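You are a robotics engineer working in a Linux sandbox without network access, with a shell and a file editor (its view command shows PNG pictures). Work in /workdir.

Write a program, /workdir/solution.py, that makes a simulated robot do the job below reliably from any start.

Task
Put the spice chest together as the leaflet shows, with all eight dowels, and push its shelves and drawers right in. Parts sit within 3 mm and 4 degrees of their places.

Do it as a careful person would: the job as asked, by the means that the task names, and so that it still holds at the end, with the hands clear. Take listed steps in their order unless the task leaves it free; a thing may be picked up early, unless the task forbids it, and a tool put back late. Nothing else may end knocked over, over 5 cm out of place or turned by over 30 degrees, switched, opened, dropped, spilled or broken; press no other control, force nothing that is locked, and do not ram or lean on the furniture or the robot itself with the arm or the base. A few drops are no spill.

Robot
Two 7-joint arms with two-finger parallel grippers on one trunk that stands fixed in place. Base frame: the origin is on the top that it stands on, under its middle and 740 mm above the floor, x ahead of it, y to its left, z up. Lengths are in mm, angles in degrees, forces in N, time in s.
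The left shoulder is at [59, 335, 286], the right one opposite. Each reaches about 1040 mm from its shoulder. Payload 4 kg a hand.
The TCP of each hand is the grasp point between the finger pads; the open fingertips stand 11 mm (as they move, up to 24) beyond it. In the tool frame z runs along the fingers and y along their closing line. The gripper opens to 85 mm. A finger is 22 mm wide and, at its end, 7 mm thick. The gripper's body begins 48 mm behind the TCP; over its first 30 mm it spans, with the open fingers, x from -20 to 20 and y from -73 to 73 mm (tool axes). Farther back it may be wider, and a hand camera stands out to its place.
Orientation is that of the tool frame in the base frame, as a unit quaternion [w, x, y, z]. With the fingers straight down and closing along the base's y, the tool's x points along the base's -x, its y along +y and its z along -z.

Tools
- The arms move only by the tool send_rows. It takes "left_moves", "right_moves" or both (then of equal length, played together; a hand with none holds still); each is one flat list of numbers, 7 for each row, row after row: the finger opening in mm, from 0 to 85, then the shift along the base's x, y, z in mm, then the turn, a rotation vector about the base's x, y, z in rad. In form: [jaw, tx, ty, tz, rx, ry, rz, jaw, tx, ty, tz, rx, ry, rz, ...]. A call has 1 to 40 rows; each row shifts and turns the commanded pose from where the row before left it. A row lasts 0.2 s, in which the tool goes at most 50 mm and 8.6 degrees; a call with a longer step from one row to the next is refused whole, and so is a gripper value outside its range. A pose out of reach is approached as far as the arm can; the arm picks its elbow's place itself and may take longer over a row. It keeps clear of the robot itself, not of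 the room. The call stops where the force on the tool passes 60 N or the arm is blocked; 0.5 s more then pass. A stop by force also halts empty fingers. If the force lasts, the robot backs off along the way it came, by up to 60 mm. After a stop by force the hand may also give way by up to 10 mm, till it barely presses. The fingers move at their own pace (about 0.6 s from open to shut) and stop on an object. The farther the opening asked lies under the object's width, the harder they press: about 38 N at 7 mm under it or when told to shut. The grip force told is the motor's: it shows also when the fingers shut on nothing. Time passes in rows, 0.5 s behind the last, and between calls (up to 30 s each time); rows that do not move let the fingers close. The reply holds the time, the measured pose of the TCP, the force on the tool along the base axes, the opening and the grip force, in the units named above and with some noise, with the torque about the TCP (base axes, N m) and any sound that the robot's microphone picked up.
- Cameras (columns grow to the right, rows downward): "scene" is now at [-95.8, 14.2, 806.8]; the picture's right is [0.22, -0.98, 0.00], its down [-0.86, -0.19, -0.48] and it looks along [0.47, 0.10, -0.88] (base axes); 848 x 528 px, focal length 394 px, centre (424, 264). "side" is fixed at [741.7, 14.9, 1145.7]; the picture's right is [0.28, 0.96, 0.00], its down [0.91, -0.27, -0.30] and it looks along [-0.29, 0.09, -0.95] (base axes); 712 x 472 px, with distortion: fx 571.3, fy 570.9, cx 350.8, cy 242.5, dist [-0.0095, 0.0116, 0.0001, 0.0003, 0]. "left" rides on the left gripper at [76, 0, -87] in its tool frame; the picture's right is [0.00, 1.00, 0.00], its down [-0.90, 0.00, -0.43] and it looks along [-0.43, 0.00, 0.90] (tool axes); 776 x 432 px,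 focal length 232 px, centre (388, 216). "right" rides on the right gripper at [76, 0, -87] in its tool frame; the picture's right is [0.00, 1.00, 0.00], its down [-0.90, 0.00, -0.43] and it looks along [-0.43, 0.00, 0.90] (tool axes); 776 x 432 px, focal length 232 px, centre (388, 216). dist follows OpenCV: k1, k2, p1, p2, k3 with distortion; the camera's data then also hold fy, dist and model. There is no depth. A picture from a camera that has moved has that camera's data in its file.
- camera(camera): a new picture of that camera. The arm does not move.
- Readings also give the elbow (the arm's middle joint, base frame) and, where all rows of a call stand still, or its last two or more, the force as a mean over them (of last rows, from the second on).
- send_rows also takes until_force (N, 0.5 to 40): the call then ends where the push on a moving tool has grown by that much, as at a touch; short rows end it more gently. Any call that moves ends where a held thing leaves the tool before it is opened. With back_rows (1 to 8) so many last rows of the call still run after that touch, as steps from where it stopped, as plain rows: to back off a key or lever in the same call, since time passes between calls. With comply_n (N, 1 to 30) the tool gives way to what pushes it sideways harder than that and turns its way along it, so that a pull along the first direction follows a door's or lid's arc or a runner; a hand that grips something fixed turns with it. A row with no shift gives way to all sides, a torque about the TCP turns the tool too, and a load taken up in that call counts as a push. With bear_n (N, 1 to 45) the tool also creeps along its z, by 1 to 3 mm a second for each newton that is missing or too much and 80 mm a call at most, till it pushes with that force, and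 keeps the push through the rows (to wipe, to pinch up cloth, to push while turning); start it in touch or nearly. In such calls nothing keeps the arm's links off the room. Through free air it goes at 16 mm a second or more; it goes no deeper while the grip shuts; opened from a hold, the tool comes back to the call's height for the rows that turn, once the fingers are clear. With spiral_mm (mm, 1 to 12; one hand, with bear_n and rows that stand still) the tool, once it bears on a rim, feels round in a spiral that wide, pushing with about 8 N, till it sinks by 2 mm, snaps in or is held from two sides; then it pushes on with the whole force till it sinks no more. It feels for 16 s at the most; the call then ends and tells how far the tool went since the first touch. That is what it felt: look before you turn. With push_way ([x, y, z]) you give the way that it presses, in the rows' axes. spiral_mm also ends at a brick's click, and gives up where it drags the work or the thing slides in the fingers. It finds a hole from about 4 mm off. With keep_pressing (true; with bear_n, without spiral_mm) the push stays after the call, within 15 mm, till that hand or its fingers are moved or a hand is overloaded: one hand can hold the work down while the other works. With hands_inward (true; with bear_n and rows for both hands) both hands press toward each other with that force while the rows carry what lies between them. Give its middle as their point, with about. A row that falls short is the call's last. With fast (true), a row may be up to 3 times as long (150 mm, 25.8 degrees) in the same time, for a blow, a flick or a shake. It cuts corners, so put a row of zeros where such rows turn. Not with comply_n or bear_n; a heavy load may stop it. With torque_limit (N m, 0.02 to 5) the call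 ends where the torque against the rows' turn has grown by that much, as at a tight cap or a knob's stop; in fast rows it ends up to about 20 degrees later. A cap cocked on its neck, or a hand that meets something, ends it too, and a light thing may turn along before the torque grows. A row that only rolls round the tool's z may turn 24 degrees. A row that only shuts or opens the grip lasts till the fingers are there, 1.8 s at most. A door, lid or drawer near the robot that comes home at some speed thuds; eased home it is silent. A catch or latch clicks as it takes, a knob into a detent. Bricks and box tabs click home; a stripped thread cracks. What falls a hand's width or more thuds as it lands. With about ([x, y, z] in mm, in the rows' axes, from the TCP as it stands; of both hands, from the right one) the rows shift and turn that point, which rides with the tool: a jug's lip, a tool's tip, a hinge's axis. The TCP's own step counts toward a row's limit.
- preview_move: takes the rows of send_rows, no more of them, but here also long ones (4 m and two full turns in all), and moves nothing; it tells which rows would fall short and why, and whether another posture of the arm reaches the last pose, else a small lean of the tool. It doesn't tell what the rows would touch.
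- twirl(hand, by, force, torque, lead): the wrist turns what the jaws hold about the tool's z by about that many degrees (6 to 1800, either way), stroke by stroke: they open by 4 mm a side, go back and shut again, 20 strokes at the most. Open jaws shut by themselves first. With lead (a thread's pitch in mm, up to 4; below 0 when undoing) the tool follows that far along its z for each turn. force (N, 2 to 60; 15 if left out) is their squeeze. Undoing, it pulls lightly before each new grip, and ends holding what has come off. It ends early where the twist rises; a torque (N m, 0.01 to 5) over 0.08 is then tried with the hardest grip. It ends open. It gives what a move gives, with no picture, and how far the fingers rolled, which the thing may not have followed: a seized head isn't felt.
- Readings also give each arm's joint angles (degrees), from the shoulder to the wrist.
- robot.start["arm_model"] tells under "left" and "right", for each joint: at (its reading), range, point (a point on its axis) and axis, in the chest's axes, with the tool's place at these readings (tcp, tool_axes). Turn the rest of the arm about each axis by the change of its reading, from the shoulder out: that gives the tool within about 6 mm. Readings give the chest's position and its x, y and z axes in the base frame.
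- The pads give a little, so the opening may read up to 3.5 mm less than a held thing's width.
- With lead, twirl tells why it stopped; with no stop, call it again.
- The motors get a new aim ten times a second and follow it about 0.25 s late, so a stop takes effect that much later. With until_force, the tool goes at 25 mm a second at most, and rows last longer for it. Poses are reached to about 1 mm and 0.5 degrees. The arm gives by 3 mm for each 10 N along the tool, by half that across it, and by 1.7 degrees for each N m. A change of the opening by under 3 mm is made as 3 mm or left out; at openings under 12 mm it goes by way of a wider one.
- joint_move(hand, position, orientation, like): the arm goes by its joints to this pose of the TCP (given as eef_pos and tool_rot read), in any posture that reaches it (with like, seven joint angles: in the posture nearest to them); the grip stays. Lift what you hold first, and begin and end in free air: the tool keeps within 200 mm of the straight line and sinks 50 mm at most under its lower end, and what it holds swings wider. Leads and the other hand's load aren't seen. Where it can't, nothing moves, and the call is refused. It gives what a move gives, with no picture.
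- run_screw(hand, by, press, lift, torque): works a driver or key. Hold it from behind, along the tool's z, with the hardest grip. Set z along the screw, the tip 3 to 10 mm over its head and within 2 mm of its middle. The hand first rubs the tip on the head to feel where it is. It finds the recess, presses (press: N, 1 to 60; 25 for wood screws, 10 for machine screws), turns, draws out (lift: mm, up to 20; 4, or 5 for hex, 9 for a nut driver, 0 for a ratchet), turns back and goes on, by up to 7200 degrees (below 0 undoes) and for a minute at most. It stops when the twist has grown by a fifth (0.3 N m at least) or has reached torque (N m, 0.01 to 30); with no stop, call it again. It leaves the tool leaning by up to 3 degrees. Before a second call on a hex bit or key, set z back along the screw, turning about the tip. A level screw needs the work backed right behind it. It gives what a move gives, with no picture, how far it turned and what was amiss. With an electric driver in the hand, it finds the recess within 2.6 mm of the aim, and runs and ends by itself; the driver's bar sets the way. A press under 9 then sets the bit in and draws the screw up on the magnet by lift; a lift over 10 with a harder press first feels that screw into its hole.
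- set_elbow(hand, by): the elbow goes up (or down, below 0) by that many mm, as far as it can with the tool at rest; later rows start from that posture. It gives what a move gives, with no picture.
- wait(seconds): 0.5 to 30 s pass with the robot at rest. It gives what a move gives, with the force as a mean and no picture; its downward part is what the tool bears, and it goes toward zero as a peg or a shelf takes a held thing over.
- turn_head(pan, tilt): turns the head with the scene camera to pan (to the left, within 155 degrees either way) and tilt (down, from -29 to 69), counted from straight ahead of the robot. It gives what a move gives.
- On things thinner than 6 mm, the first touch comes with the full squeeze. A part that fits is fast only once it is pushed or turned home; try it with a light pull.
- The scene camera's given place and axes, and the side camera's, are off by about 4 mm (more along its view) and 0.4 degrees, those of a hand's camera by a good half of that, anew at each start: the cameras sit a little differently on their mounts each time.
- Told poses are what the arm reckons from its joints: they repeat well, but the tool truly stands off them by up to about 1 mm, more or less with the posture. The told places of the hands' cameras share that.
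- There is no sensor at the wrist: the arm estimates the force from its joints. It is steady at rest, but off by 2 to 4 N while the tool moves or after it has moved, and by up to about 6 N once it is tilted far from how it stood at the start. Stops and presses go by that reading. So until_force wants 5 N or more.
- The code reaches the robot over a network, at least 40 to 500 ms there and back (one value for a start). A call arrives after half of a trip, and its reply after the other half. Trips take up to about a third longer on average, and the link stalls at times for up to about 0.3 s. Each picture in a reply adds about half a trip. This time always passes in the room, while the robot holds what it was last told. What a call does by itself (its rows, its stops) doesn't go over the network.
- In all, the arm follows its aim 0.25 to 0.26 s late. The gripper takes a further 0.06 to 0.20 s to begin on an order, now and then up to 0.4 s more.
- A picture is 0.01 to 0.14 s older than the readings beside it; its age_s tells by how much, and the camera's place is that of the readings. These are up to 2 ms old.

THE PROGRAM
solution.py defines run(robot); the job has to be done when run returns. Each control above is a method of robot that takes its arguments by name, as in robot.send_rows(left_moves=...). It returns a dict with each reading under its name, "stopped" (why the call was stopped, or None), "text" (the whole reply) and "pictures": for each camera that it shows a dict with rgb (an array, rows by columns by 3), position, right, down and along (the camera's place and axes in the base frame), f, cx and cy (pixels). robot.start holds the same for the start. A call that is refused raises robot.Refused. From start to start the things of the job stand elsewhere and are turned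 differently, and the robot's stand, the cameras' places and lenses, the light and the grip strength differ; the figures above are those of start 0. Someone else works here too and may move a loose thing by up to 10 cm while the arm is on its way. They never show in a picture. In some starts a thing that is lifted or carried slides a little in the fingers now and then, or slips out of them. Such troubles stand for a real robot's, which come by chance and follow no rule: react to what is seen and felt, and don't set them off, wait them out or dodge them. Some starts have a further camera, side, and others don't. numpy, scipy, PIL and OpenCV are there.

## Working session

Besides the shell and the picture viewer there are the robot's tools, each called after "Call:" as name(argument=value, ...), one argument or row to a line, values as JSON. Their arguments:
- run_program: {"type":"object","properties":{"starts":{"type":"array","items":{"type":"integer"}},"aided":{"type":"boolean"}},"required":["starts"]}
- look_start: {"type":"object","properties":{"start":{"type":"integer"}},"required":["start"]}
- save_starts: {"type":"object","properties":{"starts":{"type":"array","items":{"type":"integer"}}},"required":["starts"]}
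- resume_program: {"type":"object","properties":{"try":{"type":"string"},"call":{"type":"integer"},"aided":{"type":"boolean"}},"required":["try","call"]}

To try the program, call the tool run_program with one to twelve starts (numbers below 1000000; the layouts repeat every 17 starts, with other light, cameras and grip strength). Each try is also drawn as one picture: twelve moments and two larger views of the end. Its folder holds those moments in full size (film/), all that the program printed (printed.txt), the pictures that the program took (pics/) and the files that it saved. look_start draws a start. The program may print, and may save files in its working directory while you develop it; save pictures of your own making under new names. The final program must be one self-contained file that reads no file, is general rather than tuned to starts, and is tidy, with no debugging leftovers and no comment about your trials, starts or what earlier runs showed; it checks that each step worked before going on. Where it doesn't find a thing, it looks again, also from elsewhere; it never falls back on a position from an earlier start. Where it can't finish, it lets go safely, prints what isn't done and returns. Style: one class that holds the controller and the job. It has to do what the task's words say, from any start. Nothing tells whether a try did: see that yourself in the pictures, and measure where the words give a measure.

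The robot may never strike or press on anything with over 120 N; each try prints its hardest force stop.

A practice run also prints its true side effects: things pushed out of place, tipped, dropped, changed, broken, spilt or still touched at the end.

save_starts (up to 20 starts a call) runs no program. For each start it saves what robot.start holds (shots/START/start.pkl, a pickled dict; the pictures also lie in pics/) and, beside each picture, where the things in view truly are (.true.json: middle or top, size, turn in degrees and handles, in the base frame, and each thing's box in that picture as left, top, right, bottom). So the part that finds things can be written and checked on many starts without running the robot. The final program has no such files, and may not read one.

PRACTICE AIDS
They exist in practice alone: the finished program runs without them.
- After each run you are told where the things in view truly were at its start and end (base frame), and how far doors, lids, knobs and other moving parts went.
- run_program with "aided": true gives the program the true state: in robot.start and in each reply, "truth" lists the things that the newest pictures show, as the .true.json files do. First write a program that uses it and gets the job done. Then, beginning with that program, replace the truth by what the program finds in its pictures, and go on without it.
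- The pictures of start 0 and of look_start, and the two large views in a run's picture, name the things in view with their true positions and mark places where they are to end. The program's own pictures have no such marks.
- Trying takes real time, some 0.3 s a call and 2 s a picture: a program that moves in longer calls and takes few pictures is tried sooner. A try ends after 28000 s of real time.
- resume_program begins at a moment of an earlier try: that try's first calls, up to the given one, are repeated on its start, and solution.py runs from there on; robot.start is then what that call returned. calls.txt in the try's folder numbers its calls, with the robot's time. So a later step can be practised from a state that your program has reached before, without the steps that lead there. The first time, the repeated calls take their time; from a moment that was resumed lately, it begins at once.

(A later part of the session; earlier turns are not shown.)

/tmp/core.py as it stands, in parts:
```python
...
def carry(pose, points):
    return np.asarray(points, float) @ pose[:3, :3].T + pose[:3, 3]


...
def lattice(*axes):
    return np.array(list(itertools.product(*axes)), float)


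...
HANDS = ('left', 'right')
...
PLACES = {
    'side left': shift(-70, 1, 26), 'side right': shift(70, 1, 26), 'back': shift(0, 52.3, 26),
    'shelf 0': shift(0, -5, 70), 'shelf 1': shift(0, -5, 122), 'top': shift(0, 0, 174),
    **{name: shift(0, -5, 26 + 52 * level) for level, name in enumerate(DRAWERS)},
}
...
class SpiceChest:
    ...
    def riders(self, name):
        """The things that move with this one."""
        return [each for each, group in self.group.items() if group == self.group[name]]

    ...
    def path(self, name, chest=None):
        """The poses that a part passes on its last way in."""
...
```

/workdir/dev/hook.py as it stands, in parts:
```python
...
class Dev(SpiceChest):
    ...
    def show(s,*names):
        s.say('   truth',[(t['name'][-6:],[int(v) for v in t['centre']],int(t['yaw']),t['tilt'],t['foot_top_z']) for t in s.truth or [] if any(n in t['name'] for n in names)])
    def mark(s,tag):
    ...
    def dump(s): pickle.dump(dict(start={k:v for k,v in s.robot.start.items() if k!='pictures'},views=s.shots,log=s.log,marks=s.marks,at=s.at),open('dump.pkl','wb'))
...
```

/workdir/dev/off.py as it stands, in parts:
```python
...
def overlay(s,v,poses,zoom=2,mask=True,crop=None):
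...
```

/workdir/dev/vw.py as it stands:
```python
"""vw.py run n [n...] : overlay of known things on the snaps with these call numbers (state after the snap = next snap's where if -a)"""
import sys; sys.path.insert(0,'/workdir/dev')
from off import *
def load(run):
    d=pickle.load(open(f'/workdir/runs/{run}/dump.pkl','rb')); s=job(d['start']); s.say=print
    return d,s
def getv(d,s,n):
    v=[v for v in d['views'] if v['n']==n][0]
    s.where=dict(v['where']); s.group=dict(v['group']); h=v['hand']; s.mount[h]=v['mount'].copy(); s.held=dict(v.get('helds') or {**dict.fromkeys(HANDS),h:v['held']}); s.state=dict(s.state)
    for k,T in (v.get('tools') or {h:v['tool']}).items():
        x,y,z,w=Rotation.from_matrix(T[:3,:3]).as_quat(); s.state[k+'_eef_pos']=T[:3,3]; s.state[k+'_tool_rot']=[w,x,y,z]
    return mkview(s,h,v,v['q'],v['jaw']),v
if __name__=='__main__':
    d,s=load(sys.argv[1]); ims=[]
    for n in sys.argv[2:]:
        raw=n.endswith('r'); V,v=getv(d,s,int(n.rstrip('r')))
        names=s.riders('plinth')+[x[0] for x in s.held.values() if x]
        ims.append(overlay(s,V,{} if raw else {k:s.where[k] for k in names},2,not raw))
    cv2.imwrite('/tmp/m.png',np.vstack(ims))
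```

View /tmp/m.png

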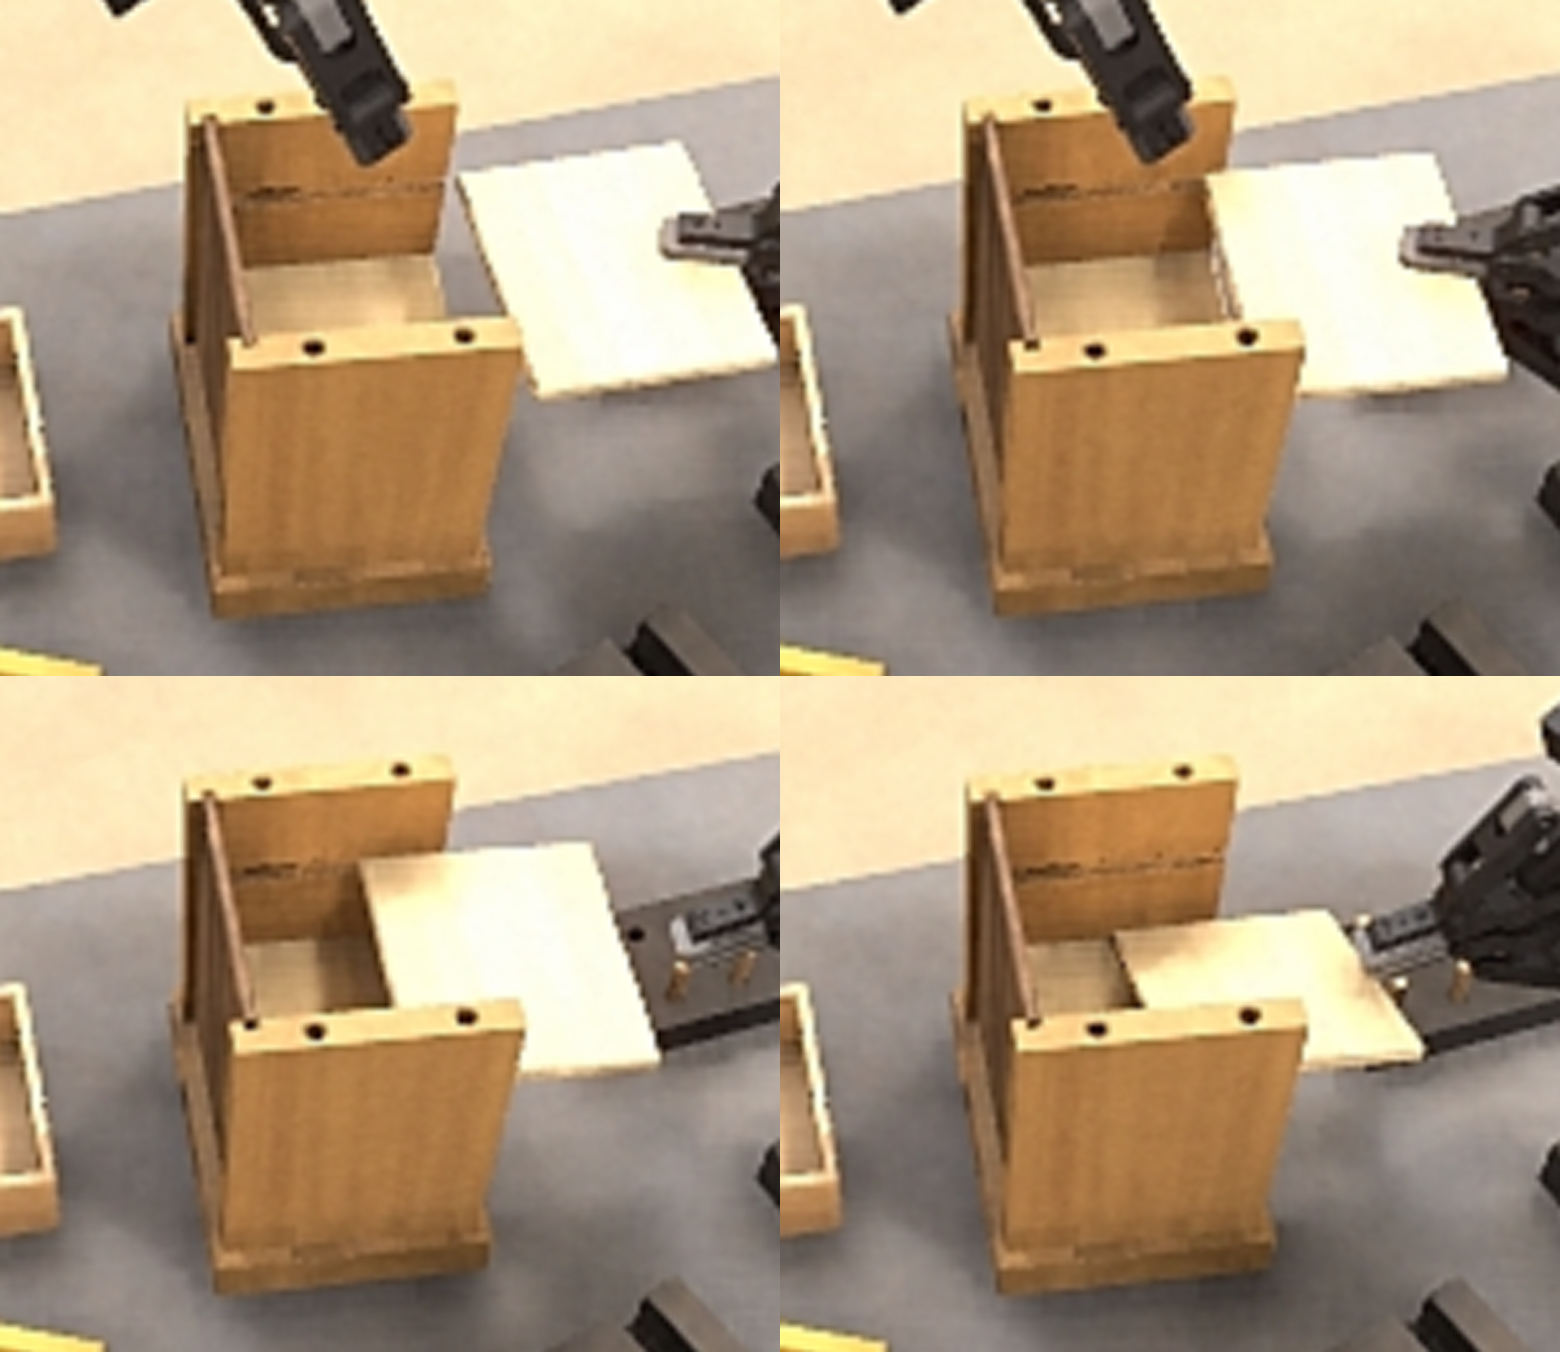

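```bash
cd /workdir; python3 - <<'E'
import sys; sys.path.insert(0,'dev')
from vw import *
d,s=load('028_start62')
ims=[]
for n in (340,348,384,393):
    V,v=getv(d,s,n)
    names=s.riders('plinth')+[x[0] for x in s.held.values() if x]
    row=[]
    for w in ({}, {k:s.where[k] for k in names}):
        im=overlay(s,V,w,6,False)
        row.append(im[6*110:6*290,6*340:6*435])
    ims.append(row)
cv2.imwrite('/tmp/m.png',np.hstack([r[0] for r in ims]))
E
grep -h -B4 'corners' runs/028_start*/log.txt | grep -E 'register watcher|corners' | cut -c1-150
```

```text
324@633    register watcher 0.90 434 [ 0.22  0.31  0.65  0.07  0.05 -0.04]
324@633    corners [11.14 10.69] lag 1.0 [  0.65  -0.47 -10.91  -0.11  -0.18  -0.17] [ 0.4 -0.6 -0.1]
360@710    register watcher 0.82 235 [-0.32 -1.49 -0.1  -0.03  0.04 -0.14]
360@710    corners [11.77 11.27] lag 0.5 [ 2.54 11.25  1.04  0.44  0.53 -0.22] [-0.4 -2.8  1.9]
407@800    register watcher 0.94 227 [ 0.28 -0.5   0.2  -0.04 -0.08  0.04]
407@800    corners [ 9.84 11.4 ] lag 0.5 [ 1.93 10.44  0.15  0.07  0.01  0.67] [-3.8 -1.2  2.6]
654@1195    corners [11.84 12.14] lag 0.4 [ 1.52 11.91  0.01 -0.14 -0.1   0.14] [-1.5  0.1 -1.9]
697@1282    corners [11.42 12.3 ] lag 0.6 [ 0.55 11.96  0.33  0.12  0.23  0.42] [-1.1 -2.  -0.9]
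756@1407    corners [11.92 11.55] lag 0.3 [ 1.94 11.58  0.18 -0.08 -0.08 -0.17] [-3.2  0.2 -0.6]
314@454    register watcher 0.91 283 [-0.38  0.34 -0.16 -0.    0.01  0.02]
314@454    corners [11.22 11.67] lag 0.8 [  0.3   -0.79 -11.44  -0.15   0.22   0.2 ] [-0.1 -1.5  0.6]
350@514    register watcher 0.93 294 [-0.2  -0.44  0.16  0.   -0.   -0.07]
350@514    corners [11.53 10.03] lag 1.9 [ 1.17 10.72 -0.35 -0.02  0.2  -0.64] [-0.2  0.   1.4]
395@579    register watcher 0.79 262 [-2.34 -0.89  4.71 -0.05 -0.03 -0.02]
395@579    corners [12.13 13.02] lag 2.3 [-0.11 12.67  0.74  0.15 -0.5   0.38] [ 0.4 -0.5  2.8]
328@527    register watcher 0.91 358 [-0.08 -0.31 -0.31 -0.07 -0.05 -0.  ]
328@527    corners [10.31 10.7 ] lag 0.3 [ -0.08   1.13 -10.5   -0.05   0.18  -0.27] [0.6 0.3 0.7]
365@590    register watcher 0.91 285 [-0.72  0.69  0.67 -0.07  0.   -0.03]
365@590    corners [15.16 12.03] lag 0.5 [-8.95 10.28 -0.54  0.29 -0.03 -1.35] [ 0.  -1.3  0.9]
411@662    register watcher 0.76 290 [ 0.45  0.46  0.31  0.02 -0.05 -0.08]
411@662    corners [12.57 11.8 ] lag -0.2 [-5.69 10.99  0.82  0.49  0.2  -0.33] [ 0.2 -0.9  1.4]
654@953    corners [10.35 11.13] lag 0.6 [-5.94  8.99 -0.14  0.05  0.11  0.37] [-0.2 -1.1 -2.5]
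695@1020    corners [ 9.43 10.82] lag 0.6 [-5.56  8.51 -0.66 -0.17 -0.38  0.66] [ 0.2 -0.2 -1.1]
731@1091    corners [ 9.89 10.18] lag 1.2 [-6.17  7.91  0.73  0.06  0.01  0.14] [ 0.4 -2.5 -1.9]
330@512    register watcher 0.94 345 [-0.88 -0.14  0.55  0.02  0.09  0.08]
330@512    corners [10.58  9.65] lag 0.6 [  0.4    0.21 -10.12  -0.24  -0.41   0.03] [0.1 1.3 0.9]
364@575    register watcher 0.84 319 [ 0.3  -0.36 -0.01 -0.02 -0.02  0.05]
364@575    corners [11.33 11.29] lag 1.3 [ 0.28 11.32 -0.23  0.01 -0.33 -0.02] [ 1.4 -0.2 -1.1]
409@651    register watcher 0.95 264 [ 0.41 -0.27  0.14  0.01 -0.03 -0.08]
409@651    corners [11.27 11.31] lag 1.1 [-0.8  11.27  0.18  0.04 -0.78  0.02] [ 1.  -0.2 -0.1]
688@1041    corners [12.69 11.87] lag 0.4 [-0.54 12.27  0.97  0.45  0.13 -0.39] [-1.1 -1.1 -2.5]
748@1162    corners [12.24 12.07] lag 0.5 [-1.42 12.11 -0.59  0.06 -0.88 -0.07] [-0.4 -2.9 -3. ]
802@1262    corners [10.97 11.53] lag 0.9 [ 0.22 11.27  1.12  0.57  0.11  0.26] [ 1.4  0.2 -1.7]
329@584    register watcher 0.91 283 [ 0.2   0.42 -0.11  0.02  0.   -0.01]
329@584    corners [11.14 10.41] lag 1.5 [  1.39  -0.76 -10.78  -0.07  -0.34  -0.04] [-0.5  0.   0.4]
364@653    register watcher 0.76 297 [-0.05 -0.45  0.07  0.05  0.   -0.22]
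364@653    corners [13.01 11.65] lag 0.4 [-2.54 12.07  1.42  0.39  0.67 -0.59] [ 0.8 -5.   1.2]
412@736    register watcher 0.76 227 [-1.29 -0.18  4.24 -0.06 -0.09  0.03]
412@736    corners [14.29 12.79] lag -0.3 [-0.3  13.77  0.14  0.11 -0.11 -0.64] [-0.4 -4.3 -0.6]
673@1128    corners [13.32 12.88] lag 0.9 [-2.65 12.83  0.67 -0.06  0.18 -0.21] [ 0.4 -1.4 -2.1]
711@1208    corners [12.41 12.79] lag 0.8 [-2.4  12.37  0.19  0.12  0.11  0.18] [ 0.6 -0.6  0.4]
752@1302    corners [11.44 11.47] lag 0.8 [-1.49 11.4   0.43  0.48  0.16  0.02] [ 0.  -0.2  0.1]
324@448    register watcher 0.85 432 [-0.58 -0.51  1.59  0.05  0.08 -0.05]
324@448    corners [12.26 10.51] lag 1.0 [  0.51  -0.77 -11.38   0.04  -0.77  -0.14] [ 0.  -1.4  0.8]
358@499    register watcher 0.85 258 [ 0.08  0.16 -0.01  0.04 -0.02 -0.07]
358@499    corners [5.26 8.17] lag 2.1 [ 1.7   6.52  0.04  0.13 -0.06  1.25] [2.3 2.7 2.4]
376@518    register watcher 0.78 258 [-0.86 -0.94  0.75 -0.01  0.03 -0.05]
376@518    corners [11.1  11.79] lag 3.6 [ 2.31 11.22  0.48 -0.02  0.13  0.3 ] [ 1.9 -0.5  2. ]
395@538    register watcher 0.74 264 [ 0.72 -0.46 -0.73  0.07  0.04 -0.17]
395@538    corners [ 5.47 10.73] lag 3.9 [3.27 7.61 0.14 0.44 0.34 2.27] [0.2 2.1 1.8]
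415@560    register watcher 0.89 262 [ 0.11 -0.05  0.13  0.01  0.01  0.01]
415@560    corners [12.12 11.88] lag 4.3 [ 2.06 11.83  0.2   0.61  0.43 -0.11] [ 0.7  0.9 -0.1]
438@588    register watcher 0.72 237 [ 0.64 -2.13 -0.47  0.01  0.01  0.03]
438@588    corners [11.35 11.56] lag 0.2 [ 3.6  10.95  0.55  0.54  0.26  0.09] [ 3.1 -2.3  1.9]
483@650    register watcher 0.84 228 [-1.68 -1.62  2.68  0.01 -0.04 -0.01]
483@650    corners [13.51 12.32] lag 0.5 [ 3.24 12.52  0.7   0.03  0.14 -0.51] [2.2 1.1 1.2]
739@926    corners [11.53 11.54] lag 0.5 [ 1.84 11.4  -0.25  0.06  0.01  0.  ] [ 0.8 -1.7 -1.3]
794@1016    corners [11.91 11.22] lag 0.8 [ 1.14 11.56  0.74  0.2  -0.32 -0.33] [ 0.1 -0.7  0.1]
845@1107    corners [11.59 11.01] lag 0.7 [ 1.68 11.18 -0.21 -0.21 -0.3  -0.28] [ 0.6  0.4 -1. ]
```

View /tmp/m.png

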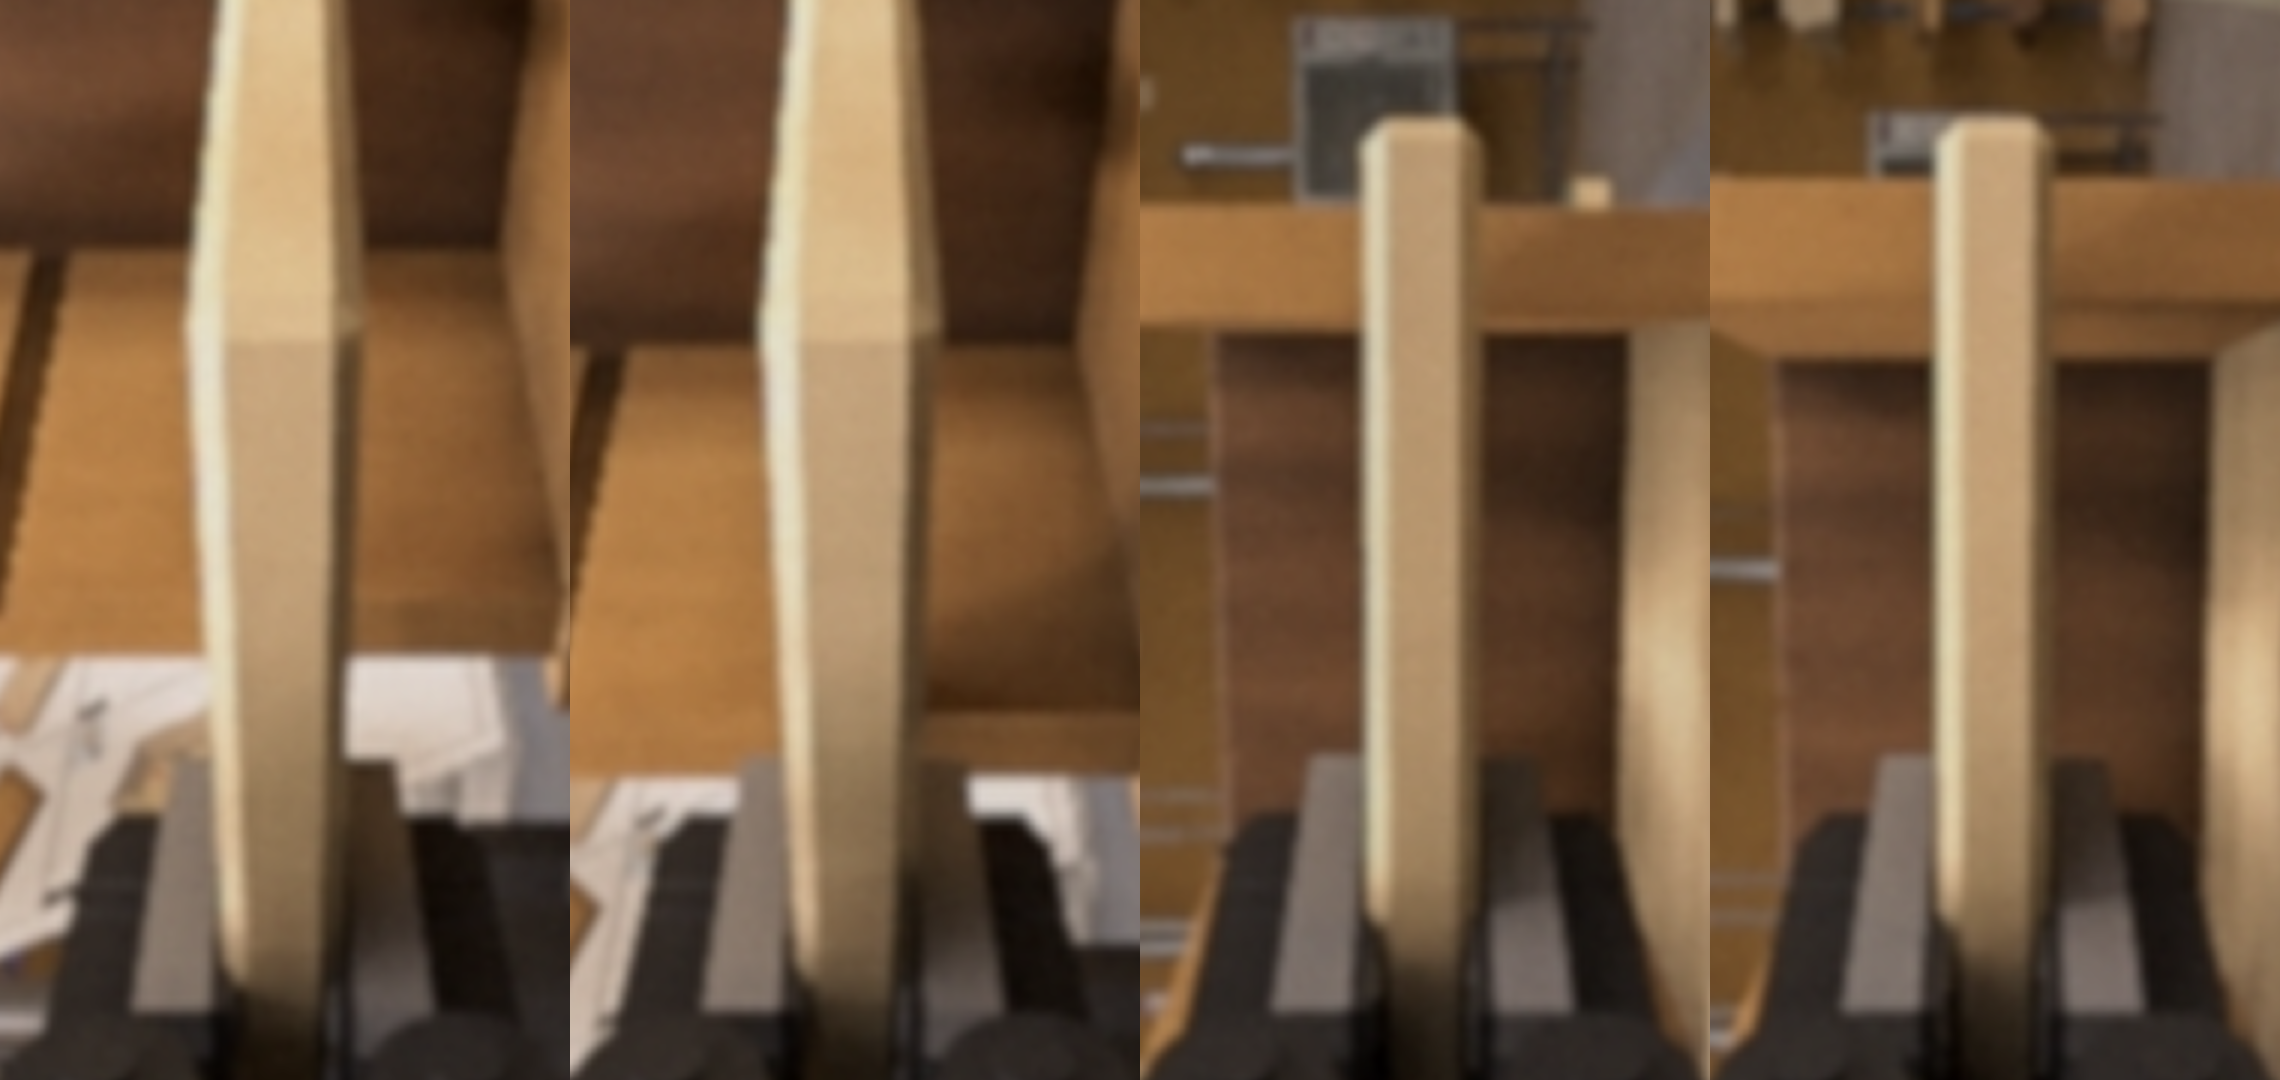

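```bash
cd /workdir; cat > dev/shelfz.py <<'E'
import sys,glob; sys.path.insert(0,'/workdir/dev')
from vw import *
import re
for f in sorted(glob.glob('/workdir/runs/'+sys.argv[1]+'/dump.pkl')):
    run=f.split('/')[-2]; d,s=load(run)
    ends=[(int(l.split('@')[0]),l.split('corners')[1][:26]) for l in open(f.replace('dump.pkl','log.txt')) if 'corners' in l]
    for n,txt in ends:
        vs=[v for v in d['views'] if v['n']<=n and v['hand'] in HANDS and v['held']]
        v=vs[-2]; name=v['held'][0]
        if 'shelf' not in name: continue
        c=carry(v['where'][name],(0,0,4)); T=[t for t in v['truth'] if 'shelf' in t['name'] and 'rack' not in t['name']]
        t=min(T,key=lambda t:np.linalg.norm(t['centre']-c))
        z0=PLACES[name][2,3]; cs=carry(v['where'][name],lattice((-66.5,66.5),(-54,54),(4,)))[:,2]-z0-4
        g=v['held'][1]; 
        print(run,n,name,v['hand'],'skew %3.0f'%np.degrees(np.arctan2(g[0,2],g[1,2])),'yup %2.0f'%v['tool'][2,1],'true foot/top',np.array(t['foot_top_z'])-(z0,z0+8),'c',t['centre'][2]-z0-4,'tilt',t['tilt']%180,'believed',cs.round(1),txt)
E
python3 dev/shelfz.py '02[0-9]_*' 2>&1 | tail -70; python3 - <<'E'
import pickle
d=pickle.load(open('/workdir/runs/028_start62/dump.pkl','rb'))
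v=[v for v in d['views'] if v['n']==384][0]
print([t for t in v['truth'] if 'shelf' in t['name']])
E
```

```text
020_start35 338 shelf 0 right skew  17 yup  1 true foot/top [-2. -1.] c -1.0 tilt 0 believed [-1.  -0.6 -0.7 -0.3]  [-66.01  -0.16  10.9   66
020_start35 377 shelf 1 right skew  54 yup  1 true foot/top [-2. -1.] c -1.0 tilt 179 believed [-0.4 -0.4 -1.4 -1.4]  [-66.2   -1.    13.27  66
020_start38 356 shelf 0 right skew -18 yup -1 true foot/top [0. 1.] c 0.0 tilt 0 believed [ 0.6 -0.   0.3 -0.4]  [-66.26   0.02  10.28  66
020_start38 394 shelf 1 right skew -18 yup -1 true foot/top [0. 0.] c 0.0 tilt 0 believed [ 0.3 -0.2  0.3 -0.2]  [-66.75  -0.16  10.89  66
020_start39 336 shelf 0 right skew  36 yup  1 true foot/top [-1.  1.] c 0.0 tilt 179 believed [-0.4 -1.4 -0.1 -1.1]  [-68.06   0.09  10.8   64
020_start39 374 shelf 1 right skew  54 yup  1 true foot/top [0. 1.] c 1.0 tilt 0 believed [0.3 0.3 0.6 0.5]  [-67.35   0.14  11.36  65
020_start42 323 shelf 0 right skew  17 yup  1 true foot/top [0. 1.] c 0.0 tilt 0 believed [-0.3  0.3  0.3  0.9]  [-64.27  -0.3   12.4   68
020_start42 358 shelf 1 right skew  36 yup  1 true foot/top [-1.  0.] c -1.0 tilt 179 believed [-0.8 -0.4 -0.8 -0.4]  [-66.43  -0.65  10.26  66
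024_start51 343 shelf 0 right skew  36 yup  1 true foot/top [0. 1.] c 0.0 tilt 0 believed [ 0.4 -0.3  0.9  0.2]  [-65.96   0.4   11.08  67
024_start51 381 shelf 1 right skew  18 yup  1 true foot/top [0. 1.] c 0.0 tilt 0 believed [ 0.4 -0.3  0.2 -0.4]  [-66.2   -0.23  11.86  66
024_start53 363 shelf 0 right skew  36 yup -1 true foot/top [-1. -1.] c -1.0 tilt 0 believed [-0.5 -0.1 -0.6 -0.2]  [-66.04  -1.14  13.07  66
024_start53 402 shelf 1 right skew  73 yup  1 true foot/top [0. 0.] c 0.0 tilt 0 believed [-0.1  0.1 -0.4 -0.2]  [-66.06  -0.33  11.64  66
024_start54 324 shelf 0 right skew  17 yup  1 true foot/top [0. 1.] c 0.0 tilt 0 believed [-0.8 -0.  -1.6 -0.9]  [-64.35   0.89   9.97  68
024_start54 361 shelf 1 right skew  18 yup  1 true foot/top [-2.  1.] c 0.0 tilt 179 believed [-0.   0.1 -1.4 -1.2]  [-65.14  -0.05   9.34  67
024_start57 343 shelf 0 right skew -18 yup -1 true foot/top [-1.  1.] c 0.0 tilt 1 believed [-0.3 -0.3  0.2  0.2]  [-66.58  -1.72  11.49  66
024_start57 378 shelf 1 right skew -18 yup -1 true foot/top [-1. -1.] c -1.0 tilt 0 believed [ 0.1 -0.4  0.  -0.5]  [-67.05  -0.94  11.73  65
024_start58 450 shelf 0 right skew  37 yup  1 true foot/top [0. 1.] c 0.0 tilt 0 believed [0.6 0.7 0.3 0.4]  [-64.82   0.57  11.26  68
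024_start58 486 shelf 1 right skew  36 yup  1 true foot/top [0. 1.] c 0.0 tilt 0 believed [0.7 0.4 0.9 0.6]  [-64.65   0.76  12.06  68
024_start62 370 shelf 0 right skew -18 yup -1 true foot/top [0. 1.] c 0.0 tilt 0 believed [-0.1  0.4  0.1  0.6]  [-67.29  -0.25   0.07  65
024_start62 387 shelf 0 right skew -17 yup -1 true foot/top [-2.  0.] c -1.0 tilt 179 believed [-0.   0.3 -1.  -0.7]  [-65.18   0.73  14.54  67
024_start62 424 shelf 1 right skew  -0 yup -1 true foot/top [-2.  0.] c -1.0 tilt 1 believed [-0.5 -0.1 -1.4 -1. ]  [-65.77  -0.88  13.62  67
027_start60 378 shelf 0 right skew  18 yup  1 true foot/top [0. 1.] c 0.0 tilt 0 believed [ 0.7  0.5  0.2 -0. ]  [-67.17   0.13  13.37  65
027_start60 416 shelf 1 right skew  18 yup  1 true foot/top [0. 1.] c 0.0 tilt 179 believed [ 0.6  0.9 -0.1  0.2]  [-67.18   0.28  12.34  65
027_start61 337 shelf 0 right skew  35 yup  1 true foot/top [0. 0.] c 0.0 tilt 0 believed [ 0.3 -0.3  0.4 -0.3]  [-67.74   0.24  10.72  65
027_start61 376 shelf 1 right skew  54 yup  1 true foot/top [0. 1.] c 0.0 tilt 0 believed [ 0.4 -0.   0.2 -0.2]  [-67.5    0.09  12.42  65
027_start63 357 shelf 0 left skew  36 yup  1 true foot/top [-1.  1.] c 0.0 tilt 179 believed [ 0.1 -0.4  0.9  0.3]  [-66.49   0.05  11.59  66
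027_start65 345 shelf 0 right skew  17 yup  1 true foot/top [0. 1.] c 0.0 tilt 0 believed [ 0.2  0.1 -0.5 -0.6]  [-65.31   0.34  10.88  67
027_start65 386 shelf 1 right skew  53 yup  1 true foot/top [0. 0.] c 0.0 tilt 0 believed [-0.2  0.4 -0.4  0.2]  [-65.57   0.04  13.05  67
027_start66 439 shelf 0 right skew  17 yup -1 true foot/top [0. 0.] c 0.0 tilt 0 believed [-0.3 -0.  -0.4 -0.1]  [-64.9    0.33  12.88  68
027_start66 480 shelf 1 right skew  22 yup  1 true foot/top [0. 1.] c 0.0 tilt 0 believed [-0.   0.8 -0.6  0.3]  [-63.87   0.09  11.05  69
027_start67 334 shelf 0 right skew -19 yup -1 true foot/top [-1.  0.] c -1.0 tilt 0 believed [-0.7 -0.4 -0.8 -0.5]  [-67.58  -0.7    9.95  65
027_start67 373 shelf 1 right skew -18 yup -1 true foot/top [-1.  0.] c 0.0 tilt 0 believed [ 0.4  1.  -0.4  0.3]  [-66.76  -0.43  10.63  66
028_start57 360 shelf 0 right skew -18 yup -1 true foot/top [-1.  1.] c 0.0 tilt 1 believed [ 0.  -0.3  0.7  0.4]  [11.77 11.27] lag 0.5 [ 2
028_start57 407 shelf 1 right skew -18 yup -1 true foot/top [0. 1.] c 0.0 tilt 0 believed [0.7 0.9 0.7 1. ]  [ 9.84 11.4 ] lag 0.5 [ 1
028_start62 350 shelf 0 right skew -18 yup -1 true foot/top [0. 0.] c 0.0 tilt 0 believed [-0.2  0.4  0.2  0.8]  [11.53 10.03] lag 1.9 [ 1
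028_start62 395 shelf 1 right skew  18 yup -1 true foot/top [-1.  1.] c 0.0 tilt 1 believed [0.4 0.2 0.5 0.3]  [12.13 13.02] lag 2.3 [-0
028_start63 365 shelf 0 right skew  37 yup  1 true foot/top [-2. -1.] c -2.0 tilt 0 believed [-1.9 -1.1 -1.7 -0.9]  [15.16 12.03] lag 0.5 [-8
028_start63 411 shelf 1 right skew  54 yup  1 true foot/top [-3. -1.] c -2.0 tilt 179 believed [-1.7 -0.5 -2.8 -1.6]  [12.57 11.8 ] lag -0.2 [-
028_start64 364 shelf 0 right skew  17 yup  1 true foot/top [0. 1.] c 1.0 tilt 0 believed [1.1 0.3 1.  0.2]  [11.33 11.29] lag 1.3 [ 0
028_start64 409 shelf 1 right skew  18 yup  1 true foot/top [0. 1.] c 0.0 tilt 179 believed [ 0.9 -0.   0.2 -0.7]  [11.27 11.31] lag 1.1 [-0
028_start66 364 shelf 0 right skew  18 yup -1 true foot/top [-1.  0.] c 0.0 tilt 179 believed [-0.  -0.1 -0.1 -0.2]  [13.01 11.65] lag 0.4 [-2
028_start66 412 shelf 1 right skew  18 yup  1 true foot/top [0. 0.] c 0.0 tilt 0 believed [-0.1  0.1 -0.1  0. ]  [14.29 12.79] lag -0.3 [-
028_start67 358 shelf 0 right skew -18 yup -1 true foot/top [-1.  0.] c -1.0 tilt 0 believed [-0.3  0.1  0.3  0.6]  [5.26 8.17] lag 2.1 [ 1.7
028_start67 376 shelf 0 right skew -18 yup -1 true foot/top [-1.  0.] c 0.0 tilt 0 believed [0.1 0.3 0.3 0.6]  [11.1  11.79] lag 3.6 [ 2
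028_start67 395 shelf 0 right skew -18 yup -1 true foot/top [-2.  0.] c -1.0 tilt 1 believed [-0.   0.1  0.3  0.5]  [ 5.47 10.73] lag 3.9 [3.
028_start67 415 shelf 0 right skew -17 yup -1 true foot/top [-2.  0.] c -1.0 tilt 1 believed [-0.2  0.1 -0.1  0.2]  [12.12 11.88] lag 4.3 [ 2
028_start67 438 shelf 0 right skew -17 yup -1 true foot/top [-1.  1.] c 0.0 tilt 1 believed [-0.1  0.6  0.6  1.2]  [11.35 11.56] lag 0.2 [ 3
028_start67 483 shelf 1 right skew -19 yup -1 true foot/top [-1.  0.] c -1.0 tilt 0 believed [-0.4 -0.3 -0.4 -0.3]  [13.51 12.32] lag 0.5 [ 3
[{'name': 'chest shelf', 'centre': [493.0, -255.0, 74.0], 'size': [133.0, 108.0, 8.0], 'yaw': 172.0, 'tilt': 180, 'foot_top_z': [70.0, 78.0]}, {'name': 'chest shelf', 'centre': [481.0, -372.0, 126.0], 'size': [133.0, 108.0, 8.0], 'yaw': -3.0, 'tilt': 1, 'foot_top_z': [121.0, 131.0]}]
```

```bash
cd /workdir; awk -F@ '$1>=335 && $1<=450' runs/028_start67/log.txt | cut -c1-170; cat src/10_arm.py
```

```text
336@468    sight shelf 0 right 0.94 251 [ 0.06 -0.11  0.1   0.03]
336@468    refine shelf 0 0.99 92 [ 0.15 -0.04  0.01  0.03  0.01 -0.  ]
344@481 watch left 10.7 [ 80.  25.  90. 330.] 0.9052556760292819
345@484 MARK shelf 0 brought
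346@484    HELD off shelf 0 [-0.8 -0.4 -0.5] yaw 1 tilt 0
347@484    sight plinth right 0.86 339 [-0.68 -1.24  0.04 -0.36]
348@484    register scene 0.98 243 [ 0.44  0.22 -0.24  0.02  0.01  0.02]
348@484    register watcher 0.85 290 [ 1.2   0.35  0.35 -0.13 -0.04  0.28]
348@484    grip q 0.93 229 [-1.43 -0.16 -1.06  0.24 -0.02  0.1 ]
350@486    HELD off shelf 0 [0.6 1.2 0.5] yaw 0 tilt 0
351@486    sight plinth right 0.74 350 [ 0.12  0.07 -0.55  0.11]
352@486    register scene 0.98 242 [ 0.02  0.51 -0.17  0.02 -0.    0.01]
352@486    register watcher 0.89 291 [-0.32 -0.42  0.17 -0.07 -0.02  0.11]
352@486    grip q 0.90 228 [0.21 0.08 0.32 0.17 0.   0.43]
356@499    HELD off shelf 0 [-0.3 -0.   0.5] yaw 1 tilt 0
357@499    sight plinth right 0.78 339 [-0.2   2.89  0.27 -1.2 ]
358@499    register scene 0.98 241 [ 0.07 -0.41 -0.44  0.01  0.   -0.  ]
358@499    register watcher 0.85 258 [ 0.08  0.16 -0.01  0.04 -0.02 -0.07]
358@499    grip q 0.91 200 [ 0.06 -0.14 -0.35  0.08  0.04 -0.29]
358@499    corners [5.26 8.17] lag 2.1 [ 1.7   6.52  0.04  0.13 -0.06  1.25] [2.3 2.7 2.4]
360@500    HELD off shelf 0 [ 0.  -0.1  1.1] yaw 1 tilt 1
361@500    sight plinth right 0.85 355 [-0.35  0.1   0.23  0.08]
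362@500    register scene 0.97 242 [-0.06  0.2  -0.38 -0.    0.   -0.  ]
362@500    register watcher 0.85 293 [-0.03  0.27  0.15  0.03  0.03 -0.06]
362@500    grip q 0.89 233 [-0.27 -0.09  0.39 -0.05 -0.4  -0.26]
366@503    HELD off shelf 0 [0.7 0.3 0.9] yaw 0 tilt 0
367@503    sight plinth right 0.77 373 [ 0.3  -0.1   0.01 -0.04]
368@503    register scene 0.98 242 [ 0.    0.03 -0.27  0.01  0.   -0.  ]
368@503    register watcher 0.84 293 [-0.07 -0.33  0.04  0.    0.02  0.01]
368@503    grip q 0.92 223 [ 0.41 -0.09 -0.43  0.07  0.09  0.5 ]
374@518    HELD off shelf 0 [-0.5  0.7  0.8] yaw 0 tilt 0
375@518    sight plinth right 0.78 323 [-0.29 -0.36  0.05 -0.29]
376@518    register scene 0.95 240 [ 0.44 -0.6  -1.33 -0.02 -0.    0.02]
376@518    register watcher 0.78 258 [-0.86 -0.94  0.75 -0.01  0.03 -0.05]
376@518    grip q 0.91 190 [0.77 0.14 0.39 0.11 0.13 0.03]
376@518    corners [11.1  11.79] lag 3.6 [ 2.31 11.22  0.48 -0.02  0.13  0.3 ] [ 1.9 -0.5  2. ]
378@520    HELD off shelf 0 [-0.7  1.   1.1] yaw 0 tilt 1
379@520    sight plinth right 0.87 316 [0.24 0.52 0.13 0.07]
380@520    register scene 0.97 243 [-0.75  0.42  0.37  0.   -0.02 -0.01]
380@520    register watcher 0.92 294 [ 0.43  1.3  -1.52  0.02  0.06  0.01]
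380@520    grip q 0.94 230 [-0.57 -0.15  0.13 -0.17  0.08 -0.08]
384@523    HELD off shelf 0 [0.2 1.2 0.6] yaw 1 tilt 1
385@523    sight plinth right 0.83 373 [-0.09 -0.15  0.    0.05]
386@523    register scene 0.97 243 [-0.01  0.27  0.28  0.01  0.01 -0.01]
386@523    register watcher 0.92 294 [-0.02 -0.07  0.13 -0.01  0.05 -0.01]
386@523    grip q 0.91 229 [-0.29  0.04 -0.4  -0.01 -0.13  0.01]
393@538    HELD off shelf 0 [0.2 0.  1.4] yaw 1 tilt 0
394@538    sight plinth right 0.52 344 [ 0.85  1.98  0.06 -1.33]
394@538    sight plinth scene 0.91 288 [-1.15  1.83 -0.15 -0.55]
394@538    sight plinth right 0.58 357 [ 0.35 -0.63  0.45  0.24]
395@538    register scene 0.91 279 [ 0.63 -0.25 -0.4   0.02  0.02 -0.01]
395@538    register watcher 0.74 264 [ 0.72 -0.46 -0.73  0.07  0.04 -0.17]
395@538    grip q 0.96 199 [ 1.44 -0.19 -0.96  0.08 -0.8   0.02]
395@538    corners [ 5.47 10.73] lag 3.9 [3.27 7.61 0.14 0.44 0.34 2.27] [0.2 2.1 1.8]
397@540    HELD off shelf 0 [-0.8  0.3  1.5] yaw 0 tilt 0
398@540    sight plinth right 0.79 369 [-0.51  0.15  0.12 -0.27]
399@540    register scene 0.91 314 [-0.18  0.43 -0.25 -0.01 -0.02 -0.  ]
399@540    register watcher 0.92 299 [-0.36  0.6   0.7   0.01 -0.01  0.03]
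399@540    grip q 0.91 229 [-0.63 -0.01  1.13  0.06 -0.05 -0.03]
404@544    HELD off shelf 0 [-0.3  1.   0.5] yaw 0 tilt 1
405@544    sight plinth right 0.78 373 [ 0.21  0.24  0.06 -0.09]
406@544    register scene 0.91 322 [-0.08 -0.03  0.05  0.01 -0.02  0.  ]
406@544    register watcher 0.93 299 [-0.35 -0.03 -0.06 -0.   -0.01  0.05]
406@544    grip q 0.92 230 [-0.03  0.04 -0.34 -0.16  0.22  0.17]
413@560    HELD off shelf 0 [-0.7  0.9  1.1] yaw 1 tilt 0
414@560    sight plinth right 0.79 296 [ 0.03 -0.36  0.3   0.08]
415@560    register scene 0.92 312 [ 0.31 -0.04  0.01  0.01  0.   -0.01]
415@560    register watcher 0.89 262 [ 0.11 -0.05  0.13  0.01  0.01  0.01]
415@560    grip q 0.92 192 [ 0.12 -0.1  -0.25  0.1  -0.28 -0.04]
415@560    corners [12.12 11.88] lag 4.3 [ 2.06 11.83  0.2   0.61  0.43 -0.11] [ 0.7  0.9 -0.1]
416@561 MISHAP the shelf 0 does not go into its opening
416@561 MARK mishap 416
421@568 watch left 10.8 [ 80.  25.  90. 330.] 0.9070785304361578
422@571 MARK shelf 0 brought
423@571    HELD off shelf 0 [0.  1.4 1.5] yaw 0 tilt 1
424@571    sight plinth right 0.90 282 [-0.03 -0.22  0.04 -0.03]
425@571    register scene 0.89 323 [ 0.3   0.18  0.05 -0.01 -0.    0.01]
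425@571    register watcher 0.89 269 [ 1.17 -0.06 -0.06 -0.07  0.04  0.06]
425@571    grip q 0.90 229 [-0.18  0.01 -0.2  -0.18  0.18  0.12]
430@575    HELD off shelf 0 [-0.9  0.5  1.8] yaw 1 tilt 1
431@575    sight plinth right 0.83 364 [-0.2   0.38  0.02  0.1 ]
432@575    register scene 0.89 315 [-0.09  0.04  0.3  -0.   -0.02  0.  ]
432@575    register watcher 0.89 269 [-0.08  0.17 -0.35 -0.03 -0.   -0.  ]
432@575    grip q 0.88 230 [-0.36 -0.03  0.93 -0.02  0.15  0.01]
436@588    HELD off shelf 0 [0.4 0.5 0.1] yaw 1 tilt 0
437@588    sight plinth right 0.78 319 [ 0.14 -0.94  0.52 -0.25]
438@588    register scene 0.89 326 [ 0.93 -1.44 -0.81 -0.01  0.02  0.03]
438@588    register watcher 0.72 237 [ 0.64 -2.13 -0.47  0.01  0.01  0.03]
438@588    grip q 0.93 196 [ 2.23  0.07 -2.01  0.45 -0.01  0.02]
438@588    corners [11.35 11.56] lag 0.2 [ 3.6  10.95  0.55  0.54  0.26  0.09] [ 3.1 -2.3  1.9]
439@591    slid [-1.86  0.03  0.37  0.15  0.14 -0.16] [ 2.4 -0.8  2.2]
441@593 push shelf 0 right cost 1.2 [ 0.    0.93 -0.37] [1. 0. 0.]
447@600    sight plinth right 0.81 275 [-0.2   1.4   0.07  0.11]
447@600    register scene 0.94 466 [-1.17  0.84 -0.01 -0.03 -0.04 -0.04]
447@600    refine shelf 0 0.93 118 [-1.05  0.09 -0.11  0.65 -0.21 -0.02]
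449@604    pushed [-0.39 -0.15 -0.62 -0.02 -0.17 -0.18] [ 3.  -1.6  0.5]


class Unfinished(Exception):
    """A step of the job did not work."""


class SpiceChest:
    """The controller of both arms and the job that they do."""

    def __init__(self, robot):
        self.robot = robot
        self.state = robot.start
        self.arms = {hand: self.read_arm(hand) for hand in HANDS}
        for hand, arm in self.arms.items():
            tool, points, axes = self.chain(hand, np.zeros((1, 7)))
            arm.update(sign=np.sign(axes[0].sum(1)), upright=tool[0, :3, :3], shoulder=points[0, 1])
        self.aim = {hand: self.tool(hand) for hand in HANDS}
        self.jaw = dict.fromkeys(HANDS, 85.0)
        self.mount = {source: np.zeros(6) for source in (*HANDS, 'scene', 'watcher')}
        self.watcher = None
        self.where = dict(FIXED)
        self.group = {}
        self.origin = {}
        self.astray, self.fitted = set(), set()
        self.held = dict.fromkeys(HANDS)
        self.outlines = {kind: self.outline(kind) for kind in BOXES}

    # ------------------------------------------------------------------ the arms' geometry

    def read_arm(self, hand):
        model = self.state['arm_model'][hand]
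        trunk = np.array(self.state['chest position'])
        axis = unit(np.array(model['axis'], float))
        tool = shift(*(model['tcp'] + trunk))
        tool[:3, :3] = Rotation.from_matrix(np.transpose(model['tool_axes'])).as_matrix()
        return dict(at=np.array(model['at']), point=model['point'] + trunk, axis=axis, tool=tool,
                    range=np.array(model['range']), cross=np.cross(np.eye(3)[None], axis[:, None]))

    def joints(self, hand):
        return np.array(self.state[hand + '_joint angles'], float)

    def tool(self, hand):
        w, x, y, z = self.state[hand + '_tool_rot']
        pose = shift(*self.state[hand + '_eef_pos'])
        pose[:3, :3] = Rotation.from_quat([x, y, z, w]).as_matrix()
        return pose

    def force(self, hand):
        return np.array(self.state[hand + '_wrist_force'], float)

    def chain(self, hand, postures):
        """The tool's poses, the joints' places and the joints' axes for many postures."""
        arm = self.arms[hand]
        angle = np.radians(postures - arm['at'])[:, :, None, None]
        turns = np.eye(3) + np.sin(angle) * arm['cross'] + (1 - np.cos(angle)) * (arm['cross'] @ arm['cross'])
        poses = np.tile(np.eye(4), (len(postures), 1, 1))
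        rotation, offset = poses[:, :3, :3].copy(), 0
        points, axes = np.empty((2, len(postures), 7, 3))
        for i in range(7):
            points[:, i] = rotation @ arm['point'][i] + offset
            axes[:, i] = rotation @ arm['axis'][i]
            rotation = rotation @ turns[:, i]
            offset = points[:, i] - rotation @ arm['point'][i]
        poses[:, :3, :3], poses[:, :3, 3] = rotation, offset
        return poses @ arm['tool'], points, axes

    @staticmethod
    def jacobian(poses, points, axes):
        """Per joint, the tool's motion in m and rad for one rad."""
        return np.concatenate([np.cross(axes, poses[:, None, :3, 3] - points) / 1000, axes], 2)

    def follow(self, hand, postures, goals, rounds=3):
        """The postures that the least joint motion leads to at the goals, and what they miss by."""
        for left in range(rounds, -1, -1):
            poses, points, axes = self.chain(hand, postures)
            miss = np.c_[(goals[:, :3, 3] - poses[:, :3, 3]) / 1000,
                         np.cross(poses[:, :3, :3], goals[:, :3, :3], axis=1).sum(2) / 2]
            if not left:
                return postures, 1000 * np.linalg.norm(miss, axis=1)
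            motion = self.jacobian(poses, points, axes)
            pull = np.linalg.solve(motion.transpose(0, 2, 1) @ motion + 1e-6 * np.eye(6), miss[..., None])
            postures = postures + np.clip(np.degrees(motion @ pull)[..., 0], -25, 25)

    def postures(self, hand, goals, swivel, bend):
        """Postures for the goals, with the elbow swung from upright and the wrist bent one way."""
        arm = self.arms[hand]
        wrist = goals[:, :3, 3] - WRIST * goals[:, :3, 2] - arm['shoulder']
        span = np.clip(np.linalg.norm(wrist, axis=1, keepdims=True), 150, UPPER_ARM + FOREARM - 2)
        out = unit(wrist)
        aside = unit(np.cross([0, 0, 1.0], out))
        along = (UPPER_ARM ** 2 - FOREARM ** 2 + span ** 2) / (2 * span)
        swing = np.radians(swivel)[:, None]
        elbow = out * along + np.sqrt(UPPER_ARM ** 2 - along ** 2) * (
            np.cross(out, aside) * np.cos(swing) + aside * np.sin(swing))
        lean = np.where((elbow[:, :2] * out[:, :2]).sum(1) < 0, -1, 1)
        first = np.c_[np.arctan2(lean * elbow[:, 1], lean * elbow[:, 0]), lean * np.arccos(elbow[:, 2] / UPPER_ARM)]
        upper = Rotation.from_euler('ZY', first)
        fore = unit(upper.inv().apply(out * span - elbow))
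        second = np.c_[np.arctan2(fore[:, 1], fore[:, 0]), np.arccos(fore[:, 2])]
        rest = (upper * Rotation.from_euler('ZY', second)).inv().as_matrix() @ goals[:, :3, :3] @ arm['upright'].T
        third = np.c_[np.arctan2(bend * rest[:, 1, 2], bend * rest[:, 0, 2]),
                      bend * np.arccos(np.clip(rest[:, 2, 2], -1, 1)),
                      np.arctan2(bend * rest[:, 2, 1], -bend * rest[:, 2, 0])]
        return self.follow(hand, np.degrees(np.c_[first, second, third]) * arm['sign'], goals)

    @staticmethod
    def hand_balls(jaw):
        """The gripper and the wrist as balls (x, y, z, radius) in the tool frame."""
        end, half = tip(jaw), jaw / 2
        finger = [(x, half + 3.5, end - z, PAD) for x in (-7, 0, 7) for z in (4, 11, 18, 25, 32)]
        crank = np.radians(39 - 0.54 * jaw)
        root, pivot = np.array([half + 7.8, end - 45]), np.array([30.6, -83.5])
        heel, knuckle = root + (17.9, -6.5), pivot + 31.7 * np.array([np.cos(crank), np.sin(crank)])
        links = [root + (1, 6), (root + heel) / 2, *np.linspace(heel, knuckle, 5), (knuckle + pivot) / 2]
        finger += [(x, y, z, 8) for x in (-7, 7) for y, z in links]
        finger += [(x, y, z, 8) for x in (-12, 12) for y, z in np.linspace(root, (13.2, -77.5), 5)[:3]]
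        body = [(0, -15, -66, 22), (0, 15, -66, 22), (0, 0, -110, 38), (0, 0, -135, 40)]
        body += [(0, 0, z, 46) for z in range(-170, -311, -35)]
        body += [(52, y, -165, 26) for y in (-22, 0, 22)] + [(48, 0, -112, 22), (81, 0, -99, 27)]
        return np.array(finger + [(x, -y, z, r) for x, y, z, r in finger] + body, float)

    def balls(self, hand, postures, extra):
        """The arm's links, followed by balls that ride on the tool, for many postures."""
        poses, points, _ = self.chain(hand, postures)
        links = []
        for start, end, count, radius in ((1, 3, 9, 54), (3, 5, 8, 48)):
            share = np.linspace(0.3 if start == 1 else 0.1, 1, count)[:, None]
            centres = points[:, None, start] * (1 - share) + points[:, None, end] * share
            links.append(np.concatenate([centres, np.full((len(postures), count, 1), radius)], 2))
        riding = extra[:, :3] @ poses[:, :3, :3].transpose(0, 2, 1) + poses[:, None, :3, 3]
        radii = np.broadcast_to(extra[:, 3:], (len(postures), len(extra), 1))
        return np.concatenate(links + [np.concatenate([riding, radii], 2)], 1)

    def column(self, hand):
        """The arm's foot, up to its shoulder, as balls."""
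        x, y, _ = self.arms[hand]['point'][0]
        return np.array([(x, y, z, 52) for z in range(20, 301, 40)], float)

    def body(self, hand):
        """The whole arm as it stands now, as balls."""
        arm = self.balls(hand, self.joints(hand)[None], self.hand_balls(self.state[hand + '_opening']))[0]
        return np.r_[self.column(hand), arm]
```

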